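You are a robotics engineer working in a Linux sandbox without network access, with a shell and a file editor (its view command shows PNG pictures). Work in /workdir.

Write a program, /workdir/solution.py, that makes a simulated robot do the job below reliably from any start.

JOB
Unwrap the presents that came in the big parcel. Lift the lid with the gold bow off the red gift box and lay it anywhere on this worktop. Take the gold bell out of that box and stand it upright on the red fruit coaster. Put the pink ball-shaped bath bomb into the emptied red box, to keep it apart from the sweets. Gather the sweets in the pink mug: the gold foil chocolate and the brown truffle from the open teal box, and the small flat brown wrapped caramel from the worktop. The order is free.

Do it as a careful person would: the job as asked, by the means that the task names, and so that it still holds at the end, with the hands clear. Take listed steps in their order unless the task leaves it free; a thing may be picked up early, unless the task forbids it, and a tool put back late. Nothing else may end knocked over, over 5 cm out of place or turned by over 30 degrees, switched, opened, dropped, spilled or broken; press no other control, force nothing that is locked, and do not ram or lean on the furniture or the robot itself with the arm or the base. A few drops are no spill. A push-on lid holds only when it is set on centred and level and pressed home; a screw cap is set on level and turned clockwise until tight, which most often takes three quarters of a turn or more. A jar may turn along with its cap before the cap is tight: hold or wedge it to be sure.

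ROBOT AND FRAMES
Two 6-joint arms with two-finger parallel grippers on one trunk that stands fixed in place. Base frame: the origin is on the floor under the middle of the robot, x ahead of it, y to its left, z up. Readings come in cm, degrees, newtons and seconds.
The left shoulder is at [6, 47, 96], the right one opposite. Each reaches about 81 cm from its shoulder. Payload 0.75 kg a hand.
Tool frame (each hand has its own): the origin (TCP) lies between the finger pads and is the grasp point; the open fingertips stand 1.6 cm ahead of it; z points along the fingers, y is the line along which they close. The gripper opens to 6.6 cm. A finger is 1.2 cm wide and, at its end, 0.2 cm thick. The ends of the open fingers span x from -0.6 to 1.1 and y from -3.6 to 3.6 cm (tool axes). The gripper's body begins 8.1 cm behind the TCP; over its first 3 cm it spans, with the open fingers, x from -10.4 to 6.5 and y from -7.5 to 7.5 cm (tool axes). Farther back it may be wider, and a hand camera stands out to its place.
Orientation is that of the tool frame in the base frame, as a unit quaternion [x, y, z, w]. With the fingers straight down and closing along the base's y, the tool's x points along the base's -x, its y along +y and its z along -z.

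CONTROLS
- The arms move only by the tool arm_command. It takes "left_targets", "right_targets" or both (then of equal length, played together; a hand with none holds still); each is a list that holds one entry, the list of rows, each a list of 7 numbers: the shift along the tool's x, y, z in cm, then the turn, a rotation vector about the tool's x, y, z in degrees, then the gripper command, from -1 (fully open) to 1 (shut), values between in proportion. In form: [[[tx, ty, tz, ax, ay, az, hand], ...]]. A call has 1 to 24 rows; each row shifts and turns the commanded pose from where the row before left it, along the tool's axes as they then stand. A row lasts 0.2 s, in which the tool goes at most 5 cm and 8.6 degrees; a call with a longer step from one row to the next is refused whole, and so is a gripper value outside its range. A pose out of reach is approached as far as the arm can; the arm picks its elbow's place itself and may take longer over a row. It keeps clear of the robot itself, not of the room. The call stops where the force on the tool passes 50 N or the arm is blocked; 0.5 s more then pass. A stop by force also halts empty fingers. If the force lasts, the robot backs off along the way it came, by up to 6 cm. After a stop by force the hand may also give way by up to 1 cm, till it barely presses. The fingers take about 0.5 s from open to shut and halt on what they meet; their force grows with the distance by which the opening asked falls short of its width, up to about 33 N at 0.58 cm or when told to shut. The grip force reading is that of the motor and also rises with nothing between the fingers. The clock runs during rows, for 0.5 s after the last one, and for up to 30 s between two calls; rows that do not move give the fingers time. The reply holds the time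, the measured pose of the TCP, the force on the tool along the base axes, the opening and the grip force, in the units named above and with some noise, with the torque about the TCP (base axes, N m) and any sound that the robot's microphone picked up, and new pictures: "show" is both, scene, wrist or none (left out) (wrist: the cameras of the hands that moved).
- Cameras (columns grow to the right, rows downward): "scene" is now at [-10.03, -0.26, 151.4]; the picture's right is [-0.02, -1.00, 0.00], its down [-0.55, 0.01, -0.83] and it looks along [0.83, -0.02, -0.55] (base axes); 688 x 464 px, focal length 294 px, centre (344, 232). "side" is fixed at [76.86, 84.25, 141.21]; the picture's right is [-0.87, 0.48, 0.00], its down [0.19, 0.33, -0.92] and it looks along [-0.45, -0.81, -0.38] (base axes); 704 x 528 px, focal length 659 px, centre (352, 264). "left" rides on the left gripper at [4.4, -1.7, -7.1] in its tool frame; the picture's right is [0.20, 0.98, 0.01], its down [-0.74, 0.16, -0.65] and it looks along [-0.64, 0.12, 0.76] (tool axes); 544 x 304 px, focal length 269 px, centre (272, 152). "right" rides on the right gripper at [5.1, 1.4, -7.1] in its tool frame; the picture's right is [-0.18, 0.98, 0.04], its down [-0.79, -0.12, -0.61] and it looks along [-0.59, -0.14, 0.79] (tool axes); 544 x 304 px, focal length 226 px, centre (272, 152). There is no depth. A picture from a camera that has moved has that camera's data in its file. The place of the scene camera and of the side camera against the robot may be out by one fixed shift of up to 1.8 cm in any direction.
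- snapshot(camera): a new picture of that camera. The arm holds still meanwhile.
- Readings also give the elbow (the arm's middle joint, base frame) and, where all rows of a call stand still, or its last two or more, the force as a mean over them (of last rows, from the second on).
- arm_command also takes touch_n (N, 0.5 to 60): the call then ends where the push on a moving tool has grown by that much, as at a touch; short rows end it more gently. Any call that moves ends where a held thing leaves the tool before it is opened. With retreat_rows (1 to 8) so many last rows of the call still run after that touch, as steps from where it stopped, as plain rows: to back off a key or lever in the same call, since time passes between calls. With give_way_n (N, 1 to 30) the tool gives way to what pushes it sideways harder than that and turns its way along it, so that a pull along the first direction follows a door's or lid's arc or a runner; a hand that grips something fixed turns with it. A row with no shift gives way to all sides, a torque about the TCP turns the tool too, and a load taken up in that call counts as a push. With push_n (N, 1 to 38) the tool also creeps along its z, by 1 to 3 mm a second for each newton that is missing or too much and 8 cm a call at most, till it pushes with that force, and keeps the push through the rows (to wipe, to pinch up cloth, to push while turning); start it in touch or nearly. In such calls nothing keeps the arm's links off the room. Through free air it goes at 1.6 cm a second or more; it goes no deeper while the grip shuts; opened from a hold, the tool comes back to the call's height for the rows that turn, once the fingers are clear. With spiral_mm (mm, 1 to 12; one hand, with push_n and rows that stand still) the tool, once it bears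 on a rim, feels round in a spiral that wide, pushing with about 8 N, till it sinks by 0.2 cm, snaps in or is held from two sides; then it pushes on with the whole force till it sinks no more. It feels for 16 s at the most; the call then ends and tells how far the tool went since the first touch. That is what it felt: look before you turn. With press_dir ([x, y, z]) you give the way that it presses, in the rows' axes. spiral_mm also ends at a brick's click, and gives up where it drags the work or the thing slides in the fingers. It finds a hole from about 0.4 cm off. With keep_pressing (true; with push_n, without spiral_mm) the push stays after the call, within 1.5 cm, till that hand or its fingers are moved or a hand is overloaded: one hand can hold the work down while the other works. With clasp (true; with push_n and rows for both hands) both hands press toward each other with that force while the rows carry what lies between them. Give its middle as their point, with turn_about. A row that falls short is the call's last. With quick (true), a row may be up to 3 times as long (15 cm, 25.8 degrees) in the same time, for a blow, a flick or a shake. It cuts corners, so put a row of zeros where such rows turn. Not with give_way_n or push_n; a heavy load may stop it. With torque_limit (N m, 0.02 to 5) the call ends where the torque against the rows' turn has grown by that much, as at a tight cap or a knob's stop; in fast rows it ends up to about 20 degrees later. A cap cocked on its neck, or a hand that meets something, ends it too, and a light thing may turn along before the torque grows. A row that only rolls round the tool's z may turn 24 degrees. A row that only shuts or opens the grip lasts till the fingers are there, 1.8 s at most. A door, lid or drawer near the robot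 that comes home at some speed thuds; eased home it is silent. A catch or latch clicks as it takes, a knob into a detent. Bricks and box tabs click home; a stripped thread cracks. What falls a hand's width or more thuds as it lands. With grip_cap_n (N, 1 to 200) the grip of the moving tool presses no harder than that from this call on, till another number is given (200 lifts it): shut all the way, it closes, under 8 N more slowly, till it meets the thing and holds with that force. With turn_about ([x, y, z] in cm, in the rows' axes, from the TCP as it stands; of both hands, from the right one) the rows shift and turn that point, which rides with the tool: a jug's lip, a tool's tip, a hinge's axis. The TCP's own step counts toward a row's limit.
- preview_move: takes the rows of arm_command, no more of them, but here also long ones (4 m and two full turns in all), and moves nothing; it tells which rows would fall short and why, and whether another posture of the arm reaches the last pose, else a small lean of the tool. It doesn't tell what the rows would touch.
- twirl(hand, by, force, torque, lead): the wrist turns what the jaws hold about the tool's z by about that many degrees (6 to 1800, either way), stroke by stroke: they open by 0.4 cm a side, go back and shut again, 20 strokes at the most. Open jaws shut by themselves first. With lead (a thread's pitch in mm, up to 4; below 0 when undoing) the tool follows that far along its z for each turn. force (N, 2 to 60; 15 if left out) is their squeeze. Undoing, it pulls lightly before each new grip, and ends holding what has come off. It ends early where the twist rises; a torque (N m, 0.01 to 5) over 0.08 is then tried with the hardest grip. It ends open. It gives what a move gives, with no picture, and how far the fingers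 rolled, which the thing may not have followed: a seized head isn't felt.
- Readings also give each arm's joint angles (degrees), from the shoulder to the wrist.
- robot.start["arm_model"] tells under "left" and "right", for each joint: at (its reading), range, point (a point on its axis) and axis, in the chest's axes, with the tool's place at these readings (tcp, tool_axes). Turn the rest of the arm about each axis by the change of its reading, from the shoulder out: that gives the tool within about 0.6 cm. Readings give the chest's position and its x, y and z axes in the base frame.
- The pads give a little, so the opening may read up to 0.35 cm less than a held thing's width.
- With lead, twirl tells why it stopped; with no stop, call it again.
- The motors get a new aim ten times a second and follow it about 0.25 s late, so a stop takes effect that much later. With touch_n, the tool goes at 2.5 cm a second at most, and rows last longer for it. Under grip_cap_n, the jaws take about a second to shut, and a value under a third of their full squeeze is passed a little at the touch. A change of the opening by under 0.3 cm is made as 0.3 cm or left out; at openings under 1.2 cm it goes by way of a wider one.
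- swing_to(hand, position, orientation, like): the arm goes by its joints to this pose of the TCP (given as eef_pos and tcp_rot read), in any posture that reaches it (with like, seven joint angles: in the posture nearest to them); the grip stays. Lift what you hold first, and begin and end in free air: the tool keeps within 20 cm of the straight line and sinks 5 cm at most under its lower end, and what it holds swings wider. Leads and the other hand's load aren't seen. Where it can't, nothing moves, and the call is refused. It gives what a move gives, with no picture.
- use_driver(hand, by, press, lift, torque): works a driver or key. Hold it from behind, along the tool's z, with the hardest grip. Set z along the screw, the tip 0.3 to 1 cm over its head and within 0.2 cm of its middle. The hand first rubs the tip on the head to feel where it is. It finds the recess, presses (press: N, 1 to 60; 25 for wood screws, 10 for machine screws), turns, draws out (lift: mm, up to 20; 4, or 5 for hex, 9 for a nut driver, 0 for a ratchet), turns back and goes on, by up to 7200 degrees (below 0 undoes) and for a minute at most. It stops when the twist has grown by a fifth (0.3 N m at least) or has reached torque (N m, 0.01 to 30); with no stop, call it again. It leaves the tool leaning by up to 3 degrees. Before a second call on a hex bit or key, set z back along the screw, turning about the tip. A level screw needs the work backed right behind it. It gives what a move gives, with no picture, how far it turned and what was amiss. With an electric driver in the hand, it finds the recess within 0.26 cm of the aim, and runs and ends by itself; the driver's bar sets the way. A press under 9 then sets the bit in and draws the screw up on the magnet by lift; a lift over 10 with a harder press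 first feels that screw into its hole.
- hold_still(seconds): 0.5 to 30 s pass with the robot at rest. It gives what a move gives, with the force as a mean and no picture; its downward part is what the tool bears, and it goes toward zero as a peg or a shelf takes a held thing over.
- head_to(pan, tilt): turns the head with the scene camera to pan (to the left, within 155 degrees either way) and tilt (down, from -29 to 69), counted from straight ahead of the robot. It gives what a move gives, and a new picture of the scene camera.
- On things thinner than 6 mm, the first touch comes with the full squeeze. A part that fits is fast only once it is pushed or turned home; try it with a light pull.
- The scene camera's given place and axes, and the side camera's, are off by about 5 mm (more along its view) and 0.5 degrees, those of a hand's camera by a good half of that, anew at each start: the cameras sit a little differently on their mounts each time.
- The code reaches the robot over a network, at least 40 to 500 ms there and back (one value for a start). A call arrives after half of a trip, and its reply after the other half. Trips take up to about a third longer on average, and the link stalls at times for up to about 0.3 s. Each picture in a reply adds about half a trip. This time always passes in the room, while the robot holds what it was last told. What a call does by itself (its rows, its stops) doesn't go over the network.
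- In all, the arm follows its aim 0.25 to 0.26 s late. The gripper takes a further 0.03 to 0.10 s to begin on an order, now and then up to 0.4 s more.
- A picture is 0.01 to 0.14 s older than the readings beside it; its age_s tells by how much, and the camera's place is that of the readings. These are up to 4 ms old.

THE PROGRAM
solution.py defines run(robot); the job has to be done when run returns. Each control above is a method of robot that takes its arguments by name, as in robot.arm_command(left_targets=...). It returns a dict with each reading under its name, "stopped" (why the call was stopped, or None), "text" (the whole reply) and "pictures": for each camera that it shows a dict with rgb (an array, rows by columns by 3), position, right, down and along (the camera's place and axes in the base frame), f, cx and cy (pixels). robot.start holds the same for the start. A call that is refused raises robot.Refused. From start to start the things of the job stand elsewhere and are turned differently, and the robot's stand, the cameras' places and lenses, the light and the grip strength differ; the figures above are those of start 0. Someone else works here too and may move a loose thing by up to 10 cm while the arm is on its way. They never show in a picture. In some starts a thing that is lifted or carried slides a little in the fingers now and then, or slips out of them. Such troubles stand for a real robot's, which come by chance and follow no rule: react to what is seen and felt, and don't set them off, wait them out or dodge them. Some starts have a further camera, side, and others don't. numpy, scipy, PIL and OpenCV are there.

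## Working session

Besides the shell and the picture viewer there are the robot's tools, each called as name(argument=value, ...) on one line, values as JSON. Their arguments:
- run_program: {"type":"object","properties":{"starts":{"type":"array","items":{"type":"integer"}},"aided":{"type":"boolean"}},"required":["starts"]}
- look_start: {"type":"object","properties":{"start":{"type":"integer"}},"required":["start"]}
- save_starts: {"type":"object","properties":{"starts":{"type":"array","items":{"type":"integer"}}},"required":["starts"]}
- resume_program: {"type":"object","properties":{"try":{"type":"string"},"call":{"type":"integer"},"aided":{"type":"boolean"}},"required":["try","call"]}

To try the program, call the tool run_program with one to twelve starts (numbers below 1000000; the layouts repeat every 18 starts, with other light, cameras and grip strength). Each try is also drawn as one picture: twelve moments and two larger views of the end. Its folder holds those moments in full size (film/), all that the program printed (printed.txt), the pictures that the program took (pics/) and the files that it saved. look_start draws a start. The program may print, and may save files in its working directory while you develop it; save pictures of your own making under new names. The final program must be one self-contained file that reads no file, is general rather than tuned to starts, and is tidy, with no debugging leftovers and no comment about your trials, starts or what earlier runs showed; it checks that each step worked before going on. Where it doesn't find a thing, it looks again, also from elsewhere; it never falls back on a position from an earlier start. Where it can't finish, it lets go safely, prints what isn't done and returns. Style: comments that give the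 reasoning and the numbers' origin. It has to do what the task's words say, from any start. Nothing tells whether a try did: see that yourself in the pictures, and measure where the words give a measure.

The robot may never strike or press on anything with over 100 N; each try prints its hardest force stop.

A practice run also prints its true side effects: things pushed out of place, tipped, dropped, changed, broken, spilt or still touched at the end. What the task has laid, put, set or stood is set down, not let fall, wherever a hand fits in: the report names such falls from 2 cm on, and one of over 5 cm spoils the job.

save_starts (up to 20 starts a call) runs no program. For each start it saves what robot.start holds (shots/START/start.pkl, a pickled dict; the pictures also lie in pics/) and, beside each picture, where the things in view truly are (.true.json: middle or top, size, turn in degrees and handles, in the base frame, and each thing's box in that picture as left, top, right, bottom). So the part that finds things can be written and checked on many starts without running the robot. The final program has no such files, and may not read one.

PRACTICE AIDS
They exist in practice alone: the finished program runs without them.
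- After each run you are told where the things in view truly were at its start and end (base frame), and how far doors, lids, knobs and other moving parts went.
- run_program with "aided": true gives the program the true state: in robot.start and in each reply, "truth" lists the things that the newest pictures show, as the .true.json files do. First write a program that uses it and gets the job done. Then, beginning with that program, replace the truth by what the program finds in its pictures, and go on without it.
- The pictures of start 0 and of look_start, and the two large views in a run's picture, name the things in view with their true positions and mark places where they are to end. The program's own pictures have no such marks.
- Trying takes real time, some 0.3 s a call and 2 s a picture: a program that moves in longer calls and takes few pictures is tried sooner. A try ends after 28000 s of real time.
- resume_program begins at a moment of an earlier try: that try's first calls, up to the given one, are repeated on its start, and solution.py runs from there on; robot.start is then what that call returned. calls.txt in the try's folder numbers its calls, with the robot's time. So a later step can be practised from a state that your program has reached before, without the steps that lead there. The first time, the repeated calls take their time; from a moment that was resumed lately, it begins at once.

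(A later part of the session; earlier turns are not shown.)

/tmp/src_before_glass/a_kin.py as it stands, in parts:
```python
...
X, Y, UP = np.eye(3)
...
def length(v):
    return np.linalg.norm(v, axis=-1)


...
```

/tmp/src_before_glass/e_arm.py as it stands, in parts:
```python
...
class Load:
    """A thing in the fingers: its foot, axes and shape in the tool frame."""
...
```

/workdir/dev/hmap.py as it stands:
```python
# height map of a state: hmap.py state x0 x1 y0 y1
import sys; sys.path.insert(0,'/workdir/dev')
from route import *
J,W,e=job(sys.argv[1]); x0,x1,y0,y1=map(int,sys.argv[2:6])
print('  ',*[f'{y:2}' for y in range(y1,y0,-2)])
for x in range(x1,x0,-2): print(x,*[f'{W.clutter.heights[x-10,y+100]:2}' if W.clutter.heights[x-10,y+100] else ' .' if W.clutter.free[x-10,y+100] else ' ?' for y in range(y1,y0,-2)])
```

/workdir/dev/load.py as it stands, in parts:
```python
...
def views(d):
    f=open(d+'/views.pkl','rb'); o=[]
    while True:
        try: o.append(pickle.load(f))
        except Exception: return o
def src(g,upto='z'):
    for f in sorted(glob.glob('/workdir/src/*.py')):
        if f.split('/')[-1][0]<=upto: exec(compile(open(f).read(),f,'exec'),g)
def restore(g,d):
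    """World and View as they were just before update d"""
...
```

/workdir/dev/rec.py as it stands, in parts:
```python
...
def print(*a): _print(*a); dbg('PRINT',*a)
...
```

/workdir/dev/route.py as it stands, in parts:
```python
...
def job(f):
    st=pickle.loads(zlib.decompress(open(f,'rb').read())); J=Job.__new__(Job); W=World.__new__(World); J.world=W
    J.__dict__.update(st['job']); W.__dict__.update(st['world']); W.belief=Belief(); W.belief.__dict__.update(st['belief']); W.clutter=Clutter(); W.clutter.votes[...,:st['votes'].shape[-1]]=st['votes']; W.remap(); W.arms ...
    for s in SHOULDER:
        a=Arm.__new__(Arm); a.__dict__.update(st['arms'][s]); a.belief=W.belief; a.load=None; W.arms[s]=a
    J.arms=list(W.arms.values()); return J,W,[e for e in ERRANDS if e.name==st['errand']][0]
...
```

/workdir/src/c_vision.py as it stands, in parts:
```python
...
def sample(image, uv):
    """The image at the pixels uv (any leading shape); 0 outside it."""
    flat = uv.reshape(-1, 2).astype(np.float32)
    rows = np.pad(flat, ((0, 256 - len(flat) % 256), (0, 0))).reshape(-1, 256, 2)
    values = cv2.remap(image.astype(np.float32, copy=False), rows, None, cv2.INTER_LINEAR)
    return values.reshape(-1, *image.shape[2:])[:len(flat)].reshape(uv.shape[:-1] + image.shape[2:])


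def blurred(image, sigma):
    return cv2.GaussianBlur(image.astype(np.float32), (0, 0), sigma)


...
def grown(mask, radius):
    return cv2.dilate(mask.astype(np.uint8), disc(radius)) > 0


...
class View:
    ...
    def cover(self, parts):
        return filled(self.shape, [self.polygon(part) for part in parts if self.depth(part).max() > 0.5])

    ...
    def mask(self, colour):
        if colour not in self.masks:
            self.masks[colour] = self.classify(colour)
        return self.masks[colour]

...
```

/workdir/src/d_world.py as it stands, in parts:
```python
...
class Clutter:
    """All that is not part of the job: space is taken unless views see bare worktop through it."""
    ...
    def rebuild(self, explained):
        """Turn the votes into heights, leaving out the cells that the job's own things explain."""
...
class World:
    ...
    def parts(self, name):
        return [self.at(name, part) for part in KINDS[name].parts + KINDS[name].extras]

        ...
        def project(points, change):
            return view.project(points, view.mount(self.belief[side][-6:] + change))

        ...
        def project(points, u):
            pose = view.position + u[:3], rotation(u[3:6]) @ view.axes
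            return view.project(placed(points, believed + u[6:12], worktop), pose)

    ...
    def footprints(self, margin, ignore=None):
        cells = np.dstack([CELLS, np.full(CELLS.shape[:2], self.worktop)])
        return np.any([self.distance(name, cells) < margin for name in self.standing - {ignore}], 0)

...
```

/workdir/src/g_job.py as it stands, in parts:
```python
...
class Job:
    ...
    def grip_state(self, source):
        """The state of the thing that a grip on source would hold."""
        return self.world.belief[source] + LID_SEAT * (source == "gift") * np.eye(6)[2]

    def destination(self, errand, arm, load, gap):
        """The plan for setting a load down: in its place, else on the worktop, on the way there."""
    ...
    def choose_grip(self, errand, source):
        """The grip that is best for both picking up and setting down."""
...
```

View /tmp/m.png

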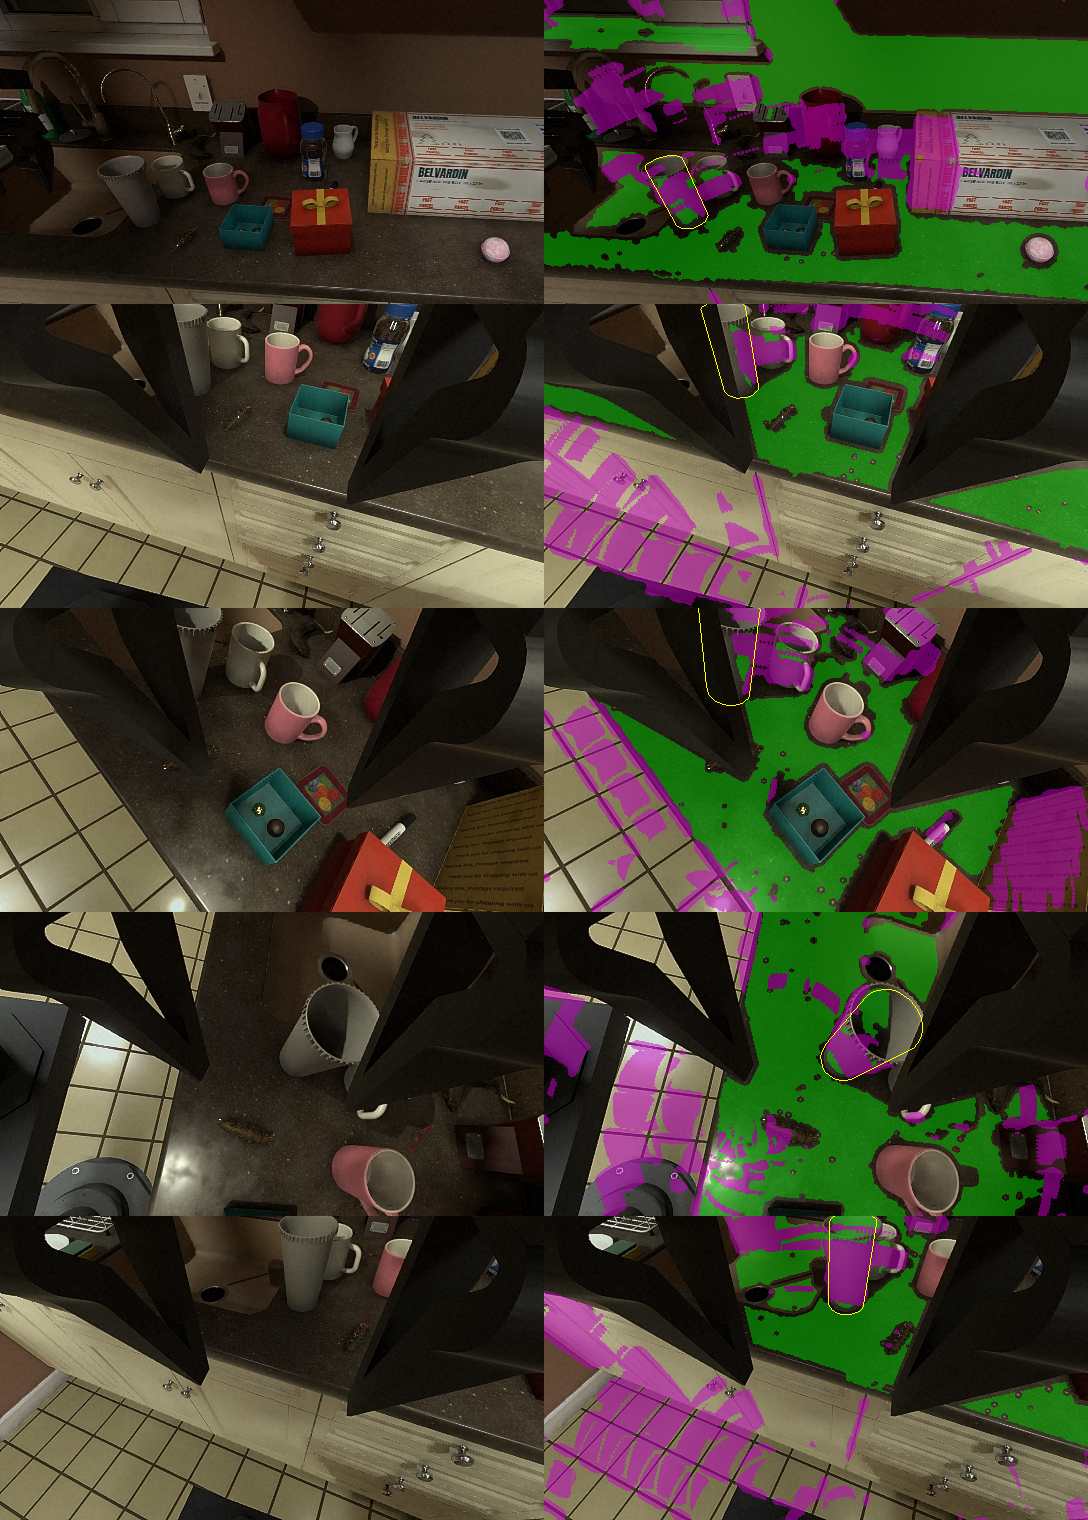

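```bash
cd /workdir && cat > /tmp/a.py <<'E'
import sys; sys.path.insert(0,'/workdir/dev')
from route import *
for f in ('state_28_truf','state_102_cara'):
  J,W,e=job(f'runs/039_start159/{f}.pkl'); b,t,fl=np.moveaxis(W.clutter.votes,3,0)
  y=152
  print(f,'   ',*[f'{x:5}' for x in range(50,68)])
  for z in range(20,-1,-1):
    if z>6 and z%2: continue
    print(f'{z:2}',*[f'{b[x-10,y,z]:.0f}/{t[x-10,y,z]:.0f}/{fl[x-10,y,z]:.0f}' for x in range(50,68)])
E
python /tmp/a.py; python dev/hmap.py runs/039_start159/state_102_cara.pkl 48 74 36 64
```

```text
state_28_truf        50    51    52    53    54    55    56    57    58    59    60    61    62    63    64    65    66    67
20 1/2/2 1/2/1 2/1/0 1/2/1 1/1/0 1/1/0 1/1/0 0/2/0 0/2/0 0/2/0 0/2/0 0/1/0 0/1/0 0/1/0 0/1/0 0/1/0 0/1/0 0/1/0
18 1/2/2 2/1/1 1/2/2 1/2/2 0/3/3 2/1/1 2/1/1 2/1/0 1/2/0 0/2/0 0/2/0 0/2/0 0/1/0 0/1/0 0/1/0 0/1/0 0/1/0 0/1/0
16 2/1/1 1/2/2 1/2/2 0/3/2 1/2/1 1/2/0 2/1/0 2/1/0 0/4/1 0/5/2 1/4/1 1/4/1 1/3/0 1/2/0 0/2/0 0/2/0 0/1/0 0/1/0
14 1/2/1 1/2/2 1/2/2 0/3/3 1/2/2 0/3/2 0/3/2 1/2/2 1/2/2 1/4/0 1/4/0 1/4/0 0/5/2 0/5/2 0/4/2 1/3/1 1/3/1 1/3/1
12 2/1/1 1/2/2 1/2/2 1/2/2 0/3/3 0/3/3 0/3/2 0/3/3 0/3/3 0/4/4 0/5/4 0/5/4 0/5/3 1/4/1 0/5/0 1/3/0 0/4/2 0/4/2
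10 1/2/1 1/2/1 1/2/2 1/2/2 0/3/3 0/3/3 0/3/3 0/3/3 0/3/3 0/4/3 0/5/4 0/5/4 0/5/4 1/4/3 0/5/4 0/5/4 1/3/2 1/3/2
 8 1/2/1 1/2/1 1/2/1 1/2/1 0/3/3 1/2/2 1/2/2 1/2/2 0/3/3 0/4/3 0/5/4 0/5/4 0/5/4 1/4/3 1/4/3 1/4/3 1/4/3 0/4/3
 6 1/2/0 2/1/0 1/2/1 1/2/1 0/3/2 1/2/2 0/3/3 0/3/3 0/3/3 0/4/3 0/4/4 1/4/3 1/4/3 0/5/4 0/5/4 0/5/4 0/5/4 0/5/3
 5 1/3/0 1/2/0 2/1/0 1/2/1 1/2/1 2/1/1 1/2/2 0/3/3 0/3/3 0/4/3 0/4/4 1/4/4 1/4/3 1/4/3 0/5/4 0/5/4 0/5/4 0/5/4
 4 4/0/0 2/2/0 1/2/0 2/1/0 0/3/1 1/2/1 1/2/2 1/2/2 1/2/2 1/3/2 0/4/4 1/4/4 1/4/4 1/4/3 0/5/3 0/5/3 0/5/4 0/5/4
 3 3/1/0 3/1/0 2/2/0 1/2/0 1/2/0 2/1/0 2/1/1 1/2/2 1/2/2 1/3/2 0/4/3 0/5/4 1/4/4 0/5/5 0/5/4 0/5/3 0/5/3 0/5/4
 2 4/0/0 3/1/0 3/1/0 1/2/0 0/3/0 2/1/0 2/1/1 1/2/2 1/2/2 1/3/2 1/3/2 1/4/3 1/4/4 0/5/5 0/4/4 0/5/4 0/5/5 0/5/5
 1 4/0/0 3/1/0 3/1/0 3/1/0 0/3/0 0/3/0 3/0/0 3/0/0 1/2/2 1/3/2 1/3/2 1/3/3 1/4/3 0/5/5 0/5/5 1/4/4 0/5/4 0/5/5
 0 4/0/0 4/0/0 3/1/0 3/1/0 3/1/0 0/3/0 0/3/0 2/1/0 2/1/0 0/4/2 1/3/2 1/3/2 1/4/3 0/5/5 0/5/5 0/5/4 0/5/3 0/5/3
state_102_cara        50    51    52    53    54    55    56    57    58    59    60    61    62    63    64    65    66    67
20 1/2/2 1/2/1 2/1/0 1/2/1 1/1/0 1/1/0 1/1/0 0/2/0 0/2/0 0/2/0 0/2/0 0/1/0 0/1/0 0/1/0 0/1/0 0/1/0 0/1/0 0/1/0
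18 1/2/2 2/1/1 1/2/2 1/2/2 0/3/3 2/1/1 2/1/1 2/1/0 1/2/0 0/2/0 0/2/0 0/2/0 0/1/0 0/1/0 0/1/0 0/1/0 0/1/0 0/1/0
16 2/1/1 1/2/2 1/2/2 0/3/2 1/2/1 1/2/0 2/1/0 2/1/0 0/4/1 0/5/2 1/4/1 1/4/1 1/3/0 1/2/0 0/2/0 0/2/0 0/1/0 0/1/0
14 1/2/1 1/2/2 1/2/2 0/3/3 1/2/2 0/3/2 0/3/2 1/2/2 1/2/2 1/4/0 1/4/0 1/4/0 0/5/2 0/5/2 0/4/2 1/3/1 1/3/1 1/3/1
12 2/1/1 1/2/2 1/2/2 1/2/2 0/3/3 0/3/3 0/3/2 0/3/3 0/3/3 0/4/4 0/5/4 0/5/4 0/5/3 1/4/1 0/5/0 1/3/0 0/4/2 0/4/2
10 1/3/1 1/3/1 1/3/2 2/2/2 0/3/3 0/3/3 0/3/3 0/3/3 0/3/3 0/4/3 0/5/4 0/5/4 0/5/4 1/4/3 0/5/4 0/5/4 1/4/2 1/4/2
 8 1/3/1 1/3/1 1/3/1 1/3/1 1/3/3 2/2/2 2/2/2 2/2/2 1/3/3 0/5/4 0/6/5 0/6/5 1/5/4 2/4/3 3/5/4 4/5/4 3/6/4 1/7/4
 6 4/4/0 2/5/0 1/6/1 1/6/1 3/3/2 4/2/2 3/3/3 3/3/3 3/3/3 1/6/5 0/7/7 4/7/6 5/7/6 5/6/5 4/7/6 1/10/5 0/10/5 0/10/4
 5 7/3/0 3/6/0 2/6/1 1/7/2 1/7/3 6/1/1 5/2/2 4/3/3 4/3/3 1/6/5 2/7/7 3/7/7 5/7/6 5/7/6 4/8/7 1/11/7 0/12/6 0/12/6
 4 10/0/0 7/3/0 1/8/2 2/7/4 0/9/6 5/4/3 5/4/4 5/4/4 8/2/2 6/5/4 3/7/7 4/7/7 6/7/7 6/7/6 3/9/7 3/9/7 3/9/8 2/10/7
 3 8/2/0 7/3/0 4/6/0 1/8/1 1/8/3 4/5/4 3/6/6 3/8/7 7/4/4 6/6/5 2/10/9 0/13/12 2/12/12 3/12/12 3/11/9 2/12/8 2/11/7 3/10/7
 2 10/0/0 9/1/0 6/4/0 1/8/0 0/9/0 4/5/1 5/5/4 3/7/7 5/6/6 3/9/8 3/9/8 2/11/10 2/11/11 0/15/12 0/14/11 0/15/11 0/15/10 0/15/9
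 1 10/0/0 9/1/0 6/4/0 3/7/0 0/9/0 0/10/0 4/6/1 5/5/2 5/6/5 5/7/6 4/8/7 1/11/10 1/12/10 0/15/13 0/15/12 2/13/11 1/14/7 0/15/11
 0 10/0/0 10/0/0 7/3/0 5/5/0 4/6/0 0/10/0 0/10/1 3/7/0 3/7/0 4/8/2 5/7/5 3/9/8 1/12/11 0/14/13 1/14/12 1/14/10 1/14/5 1/14/4
   64 62 60 58 56 54 52 50 48 46 44 42 40 38
74  ?  ? 11 25 25  3 25 25 25 25 11  .  .  ?
72  ?  2 11 11 12 25 25 25 25 25 20 11  .  ?
70  1  2  3  4  5 13 25 25 11 20 20 11  .  ?
68  .  2  3  3  ? 14 25 25 25 12 12  .  .  ?
66  .  .  .  .  . 14 25 25 25 11 11  .  .  .
64  .  .  .  .  . 12 25 25 10  .  .  .  .  .
62  .  .  .  .  . 12 16 25  7  .  .  .  .  .
60  ?  ?  ?  ?  .  . 13 13  ?  .  .  .  .  .
58  ?  ?  ?  ?  ?  .  ?  1  .  .  .  .  .  .
56  1  .  ?  .  .  1  1  ?  .  .  .  .  .  .
54  1  ?  ?  .  .  .  .  .  .  .  .  .  ?  ?
52  ?  .  .  .  .  .  .  .  .  .  .  .  ?  ?
50  .  .  .  .  .  .  .  .  .  .  .  .  ?  .
```

```bash
cd /workdir && ls dev; grep -l "fl.pkl" dev/*.py; cat $(grep -l "fl.pkl" dev/*.py | grep -v flshow); ls runs | tail -40
```

```text
bare.py
bells.pkl
bells.py
bells2.py
build.sh
cara.py
carvar.py
cd.py
clut.py
cup.py
e1.py
e2.py
e3.py
e4.py
e5.py
ed.py
fl.pkl
flshow.py
hmap.py
kin.py
load.py
mask.py
mkstocks.py
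mont.py
mugs.py
off1.py
off2.py
off3.py
off4.py
off5.py
off6.py
pnp.py
rec.py
reg.py
resume.sh
rolled.py
route.py
slip.py
slipres.sh
stock.py
stocks.pkl
votes.py
x_cara.py
x_lid.py
x_lid2.py
x_relay.py
xlib.py
zoom.py
dev/carvar.py
dev/flshow.py
import sys; sys.path.insert(0,'/workdir/dev')
from cd import *
import stock
F=pickle.load(open('/workdir/dev/fl.pkl','rb'))
import inspect,textwrap
s=open('/workdir/src/d_world.py').read(); s=s[s.index('    def candidates'):s.index('    def discover')]
exec(textwrap.dedent(s).replace('chosen.append(states[i])','chosen.append(states[i]); self.vv.append(votes[i])').replace('votes[i] > 0.15','votes[i] > -0.3'),stock.__dict__); World.candidates=stock.candidates
cl=View.classify
def c2(v,c):
    if c=='b1': return v.redness-v.blueness>0.09
    if c=='t1': return np.hypot(v.redness,v.blueness)>0.1
    return cl(v,c)
View.classify=c2
M0=KINDS['caramel'].marks
def one(r):
    V,W,vs,t=get(r); W.clutter.votes=F[r][0].astype(np.float32); W.standing.discard('caramel'); W.remap(); o=[]
    for m in (('brownish',.3),('brownish',.15),('b1',.3),('t1',.35)):
        KINDS['caramel'].marks=[M0[0],(M0[0][0],*m)]; W.vv=[]; c=W.candidates(vs,'caramel')
        g=[x for x,s in zip(W.vv,c) if length(s[:2]-t)<3]; b=[(x,s) for x,s in zip(W.vv,c) if length(s[:2]-t)>6]
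        o.append(f"{g[0] if g else -9:4.1f}/"+(f"{b[0][0]:4.1f}@{b[0][1][0]:2.0f},{b[0][1][1]:3.0f}" if b else ' '*11))
    return r[:3]+' '+r[9:].ljust(3),*o
if __name__=='__main__':
    for x in mp.Pool().imap(one,list(F)): print(*x,flush=True)
028_start135
028_start136
028_start137
029_start134
030_start134
031_start138
031_start139
031_start140
031_start141
031_start142
031_start143
031_start144
031_start145
031_start146
031_start147
031_start148
031_start149
032_start148
033_start148
034_start143
035_start143
036_start143
037_start143
038_start143
039_start150
039_start151
039_start152
039_start153
039_start154
039_start155
039_start156
039_start157
039_start158
039_start159
039_start160
039_start161
040_start159
041_start159
042_start159
043_start159
```

```bash
cd /workdir && cat > dev/mkvotes.py <<'E'
import sys; sys.path.insert(0,'/workdir/dev')
from load import *
import multiprocessing as mp
src(globals()); cv2.setNumThreads(1)
def sides(v,known):
    uv = np.moveaxis(np.indices(v.shape)[::-1], 0, 2)
    along = uv - v.project(v.position - UP); along /= length(along)[..., None] + 1e-6
    across, slope = along[..., ::-1] * [1, -1], np.dstack(np.gradient(v.light)[::-1])
    upright = np.abs(np.sum(slope * across, 2)) - 1.3 * np.abs(np.sum(slope * along, 2))
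    edges = blurred(np.clip(upright, -0.06, 0.06) * known, 3) > 0.012
    im=np.dstack([edges,known]); steps = np.arange(0, 6 * v.scale, 4)
    S=[np.array([sample(im, uv + sign * step * across) for step in steps]) for sign in (-1,1)]
    e=[s[...,0].any(0) for s in S]; c=[~s[...,1].all(0) for s in S]
    return e[0]&e[1], e[0]&c[1]|e[1]&c[0]
def one(r):
    V=views('runs/'+r); C=Clutter(); A=C.votes.copy(); B=A.copy(); out=[]
    V=[d for d in V if isinstance(d['tag'],list)]
    if r.endswith('159'): V=V[:36]
    for i,d in enumerate(V):
        W,v=restore(globals(),d)
        things=v.cover([p for n in W.standing for p in W.parts(n)]); known=v.clear&~grown(things,4)
        fl,un=sides(v,known); bare=v.mask('bare')&~fl; uv=v.project(C.voxels+W.worktop*UP)
        A+=sample(np.dstack([bare,~bare,fl])&known[...,None],uv); B+=sample(np.dstack([bare&~un,~bare,fl])&known[...,None],uv)
        if i in(12,len(V)-1): out.append((A.astype(np.float16),B.astype(np.float16),W.footprints(1.5)))
    return r,out
if __name__=='__main__':
    R=[f'031_start{s}' for s in range(144,150)]+[f'039_start{s}' for s in range(150,162)]
    pickle.dump(dict(mp.Pool(2).map(one,R,1)),open('/tmp/votes.pkl','wb'))
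E
time python dev/mkvotes.py
cat > dev/vshow.py <<'E'
import sys; sys.path.insert(0,'/workdir/dev')
from load import *
src(globals()); F=pickle.load(open('/tmp/votes.pkl','rb')); ims=[]; k=int(sys.argv[1])
for r in F:
  for j in (0,1):
    C=Clutter(); C.votes=F[r][k][j].astype(np.float32); f=F[r][k][2]; C.rebuild(f)
    im=np.zeros(f.shape+(3,),np.uint8); im[C.free]=60; h=C.heights
    im[h>0]=cv2.applyColorMap(np.clip(h*10,0,255).astype(np.uint8),cv2.COLORMAP_JET)[h>0]; im[f]=(150,150,150)
    im=cv2.resize(im[8:68,28:172][::-1,::-1],None,fx=2,fy=2,interpolation=0); cv2.putText(im,f"{int(r.split('start')[1])%18} {'old new'.split()[j]}",(120,115),0,.4,(0,255,255)); ims.append(np.pad(im,((0,2),(0,3),(0,0))))
cv2.imwrite('/tmp/m.png',np.vstack([np.hstack(ims[i:i+4]) for i in range(0,len(ims),4)]))
E
python dev/vshow.py 1
```

```text
real	4m44.332s
user	8m44.515s
sys	0m17.914s
```

View /tmp/m.png

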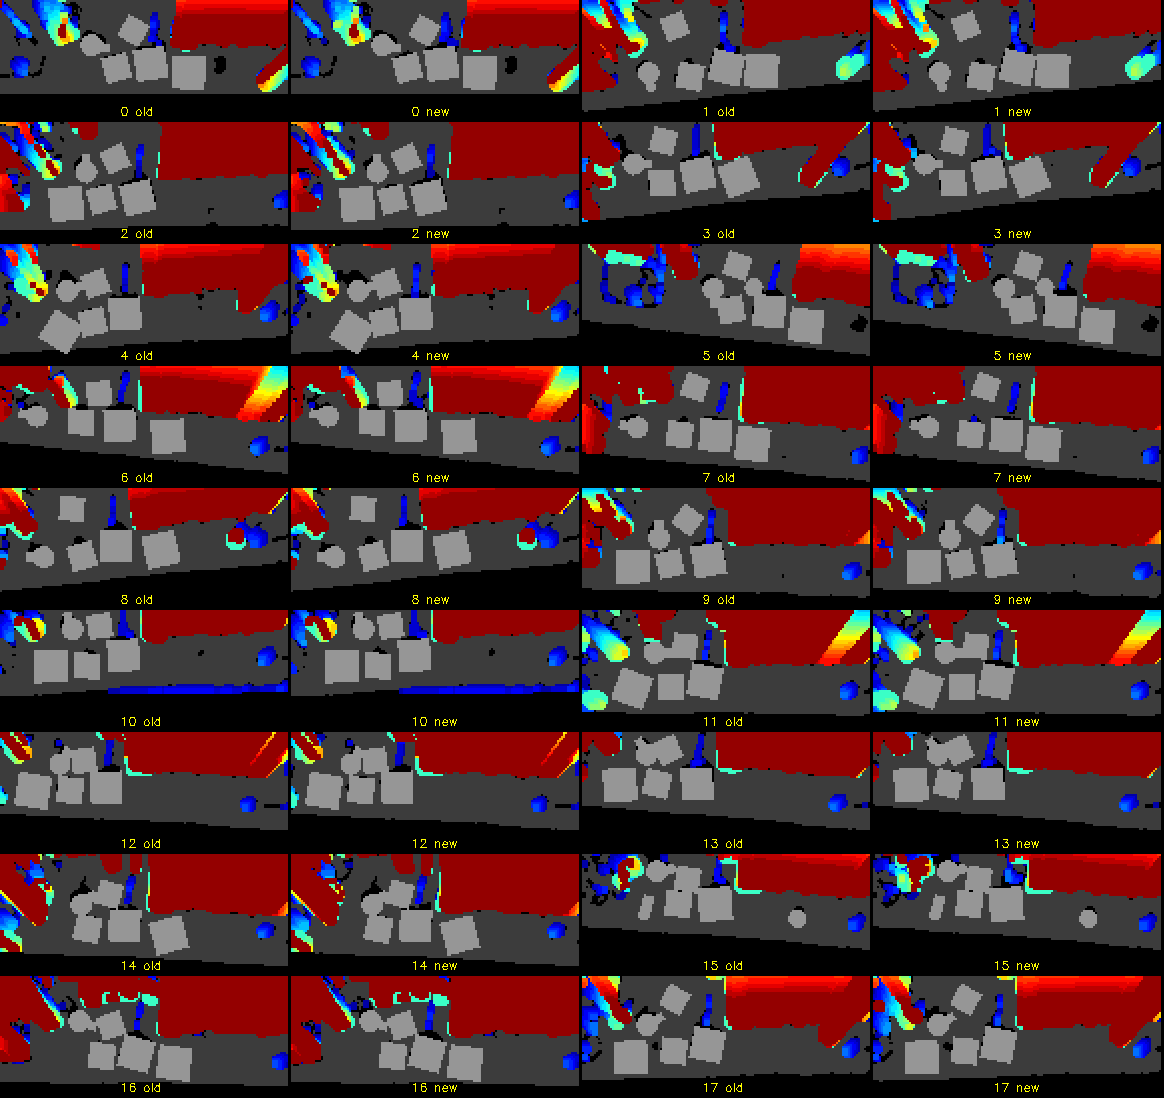

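```bash
cd /workdir; grep -H "PLAN" runs/0{20,28,31,39}_*/out.txt | grep -v start159 | sed -n 's/runs\/\([^/]*\).*PLAN \([a-z_]*\).*cost \([0-9.]*\).*clutter:\([-0-9.]*\).*/\4 \1 \2 \3/p' | sort -n | head -30; grep -h PRINT runs/0{20,28,31,39}_*/out.txt | cut -c11- | sort | uniq -c | sort -rn; grep -n "^def \|^[A-Z_, ]* = " src/a_kin.py
```

```text
-0.0 039_start156 caramel_grips 7.48
0.2 031_start138 caramel_grips 7.67
0.2 039_start151 caramel_grips 6.97
0.2 039_start156 caramel_grips 6.63
0.6 031_start149 caramel_grips 6.87
0.9 031_start146 caramel_grips 3.75
1.2 028_start131 caramel_grips 4.40
1.4 028_start132 sweet_grips 4.24
1.4 039_start150 sweet_grips 5.76
     13 caramel: the fingers were held up short of the caramel
      8 bell: the bell is no longer where it was
      4 foil chocolate: the foil chocolate is no longer where it was
      3 caramel: the caramel is no longer where it was
      2 caramel: stopped in row 8 (left hand): the held thing left the tool; the commanded pose is now the measured one
      2 caramel: stopped in row 7 (left hand): the held thing left the tool; the commanded pose is now the measured one
      2 caramel: no hand can reach the caramel and carry it on
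      2 bath bomb: the bath bomb was not found
      2 Not done: bringing the caramel to the mug.
      1 caramel: the mug is no longer where it was
      1 caramel: stopped in row 22 (left hand): the held thing left the tool; the commanded pose is now the measured one
      1 caramel: stopped in row 20 (left hand): the held thing left the tool; the commanded pose is now the measured one
      1 caramel: stopped in row 11 (left hand): the held thing left the tool; the commanded pose is now the measured one
      1 bell: the fingers missed the bell
      1 bell: stopped in row 6 (left hand): the held thing left the tool; the commanded pose is now the measured one
      1 Not done: bringing the bath bomb to the red box.
19:X, Y, UP = np.eye(3)
24:SHOULDER = {"left": np.array([6.0, 47.0, 96.0]), "right": np.array([6.0, -47.0, 96.0])}
25:UPPER_ARM, FOREARM, HAND, CRANK = 30.585, 30.0, 20.0, 11.23
28:JOINT_LOW = np.array([-115.0, -70.0, 42.0, -95.0, 18.0, -150.0])
29:JOINT_HIGH = np.array([115.0, 62.0, 160.0, 95.0, 122.0, 150.0])
30:WRIST_REACH = 58.4  # from the shoulder, with the elbow at its bound
31:FINGERS_DOWN = np.diag([-1.0, 1.0, -1.0])
32:FULL_GAP, TIP = 6.6, 1.6
35:def turn(axis, degrees):
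42:def rotation(vector):
46:def rotation_vector(matrix):
50:def length(v):
54:def bearing(v):
58:def attitude(yaw, pitch=0.0, lean=0.0):
63:def grid(*axes):
68:def forward(side, q):
77:def inverse(side, p, tool):
90:def joint_error(side, q, calibration):
```

```bash
cd /workdir && cat > dev/capl.py <<'E'
import sys; sys.path.insert(0,'/workdir/dev')
from route import *
import multiprocessing as mp
def one(f):
    J,W,e=job(f); W.__dict__.setdefault('blocked',[])
    try: g=J.choose_grip(e,'caramel')
    except Failed as x: return f,x
    a=g.arm; p,ax=g.pose; L=Load(e.name,J.grip_state('caramel'),W.worktop,p,ax); pl,final=J.destination(e,a,L,2.9); P,A=pl.pose
    return int(f.split('start')[1].split('/')[0])%18,a.side[0],g.choice,'%.1f'%g.cost,final,pl.choice,'%.1f'%pl.cost,'steep %.2f'%abs(A[2]@L.axes[:,0])
if __name__=='__main__':
    R=[f'031_start{s}' for s in range(144,150)]+[f'039_start{s}' for s in range(150,162)]
    for x in mp.Pool(2).imap(one,[sorted(glob.glob(f'runs/{r}/state_*cara.pkl'))[0] for r in R]): print(*x)
E
python dev/capl.py; cat dev/x_cara.py
```

```text
0 l [-25.    1.3 180. ] 0.5 True [51.1 36.  -5.   0.5  0.1  7.9] 6.6 steep 0.87
1 l [-35.8   1.3 180. ] 6.2 True [-78.5  20.8   2.3   0.2   0.    7.4] 5.0 steep 0.83
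2 l [-25.    1.3 180. ] 0.4 True [-112.1   30.2    0.9    0.1   -0.1    7.9] 6.2 steep 0.82
3 l [32.2  1.3  0. ] 0.8 True [-106.   -24.3   -0.8    0.     0.4    7.6] 6.0 steep 0.83
4 l [32.   1.3  0. ] 0.8 True [-112.4  -25.8    1.4    0.2    0.2    7.9] 6.2 steep 0.85
5 l [ -5.    1.2 180. ] 7.2 True [-10.2  50.    2.5   0.1   0.2   8.9] 8.9 steep 0.82
6 l [32.   1.3  0. ] 1.2 True [-128.6  -21.7   -2.6    0.     0.3    7.4] 5.8 steep 0.80
7 l [-32.9   1.3 180. ] 1.8 True [70.  27.3 -0.1  0.1  0.4  7.1] 5.3 steep 0.87
8 l [32.   1.3  0. ] 0.8 True [129.8 -23.4   1.2  -0.1  -0.1   7.8] 5.9 steep 0.82
9 l [-25.    1.3 180. ] 0.4 True [ 9.7 29.9  2.1  0.4  0.2  7.5] 6.0 steep 0.82
10 l [-31.2   1.3 180. ] 0.7 True [21.5 43.4 -0.3  0.7  0.2  8. ] 6.9 steep 0.96
11 l [ 32.2   1.3 180. ] 0.7 True [131.9 -24.9   0.2  -0.2   0.    7.8] 6.6 steep 0.84
12 l [ 26.3   1.3 180. ] 7.0 True [132.1 -26.9  -1.7   0.3   0.    7.9] 6.3 steep 0.80
13 l [-25.    1.3 180. ] 0.4 True [-7.8 42.3  0.7  0.5  0.   8.2] 6.9 steep 0.92
14 l [-25.    1.3 180. ] 0.5 True [-112.2   29.8   -0.1   -0.1   -0.1    7.8] 6.2 steep 0.82
15 l [32.   1.3  0. ] 0.8 True [-162.4  -44.5    7.5    0.9   -0.4    8.7] 8.5 steep 0.96
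16 l [32.   1.3  0. ] 0.7 True [-162.7  -27.6   -0.3    0.     0.     8.3] 6.9 steep 0.86
17 l [32.   1.3  0. ] 9.7 True [-114.4  -21.1   -0.1    0.     0.1    7.7] 5.7 steep 0.80

# ---- development only: many grips of the caramel
def _work(J):
    J.take_stock(); W=J.world; a=W.arms['left']; e=ERRANDS[2]; R=np.random.default_rng(1); J.find('caramel')
    def pose(s,pitch,along,h):
        axes=attitude(s[3],pitch); spot=placed(along*X,s,W.worktop); spot[2]=W.worktop+.5*abs(axes[2,0])+h
        return spot-axes@[.45,0,FINGER[0,0]],axes
    def state():
        t=W.picture('left').T.get('caramel')
        if t is None: t=W.picture('scene').T['caramel']
        y=t[3]+76; return np.r_[t[:2],0,(y+90)%180-90,1,1],t,np.sign(np.cos(np.radians(y)))
    s,t,sg=state(); dbg('first',s,W.belief['caramel'],t,W.worktop); home=np.r_[42,42,0,0,1,1.]
    J.go(a,*(lambda p,ax:(p+5*UP,ax))(*pose(s,0,0,0)))
    for k in range(96):
        pitch,along,h,force=(-25,5,32)[k%3],(-1.3,-.5,.5,1.3)[k%4],.2,(6,14,25)[k//3%3]
        if not k: pitch,along,h,force=0,0,.2,6
        G=[]
        try:
            p,ax=pose(s,pitch,along,h); a.opening=4.2; a.line(p+2.2*UP,ax,pace=2.5); a.learn(); a.approach(p,ax,UP); a.shut(float(force)); n=0
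            while a.gap>3.25 and n<4: n+=1; a.line(p+.12*n*UP,ax); a.shut(float(force))
            hh=a.pose[0][2]-p[2]+h; G=[a.gap]; a.line(p+4*UP,ax,pace=1); G+=[a.gap]
            p,ax=pose(home,pitch,along,h); a.line(p+6*UP,ax,pace=2.5); a.line(p+6*UP,attitude(0,{-25:30,5:50,32:-23,0:30}[pitch]),pace=2.5); a.line(p+6*UP,ax,pace=2.5); G+=[a.gap]; a.line(p+2*UP,ax); a.learn(); a.line(p+.3*UP,ax)
        except Failed as f: G+=[-1 if 'left the' in str(f) else -2]
        dbg('RES',pitch,along,sg,t[4],force,n,hh,'G',*G)
        with contextlib.suppress(Failed): a.open_to(4.2); a.line(a.pose[0]+2.5*UP)
        s,t,sg=state()
Job.work=_work
```

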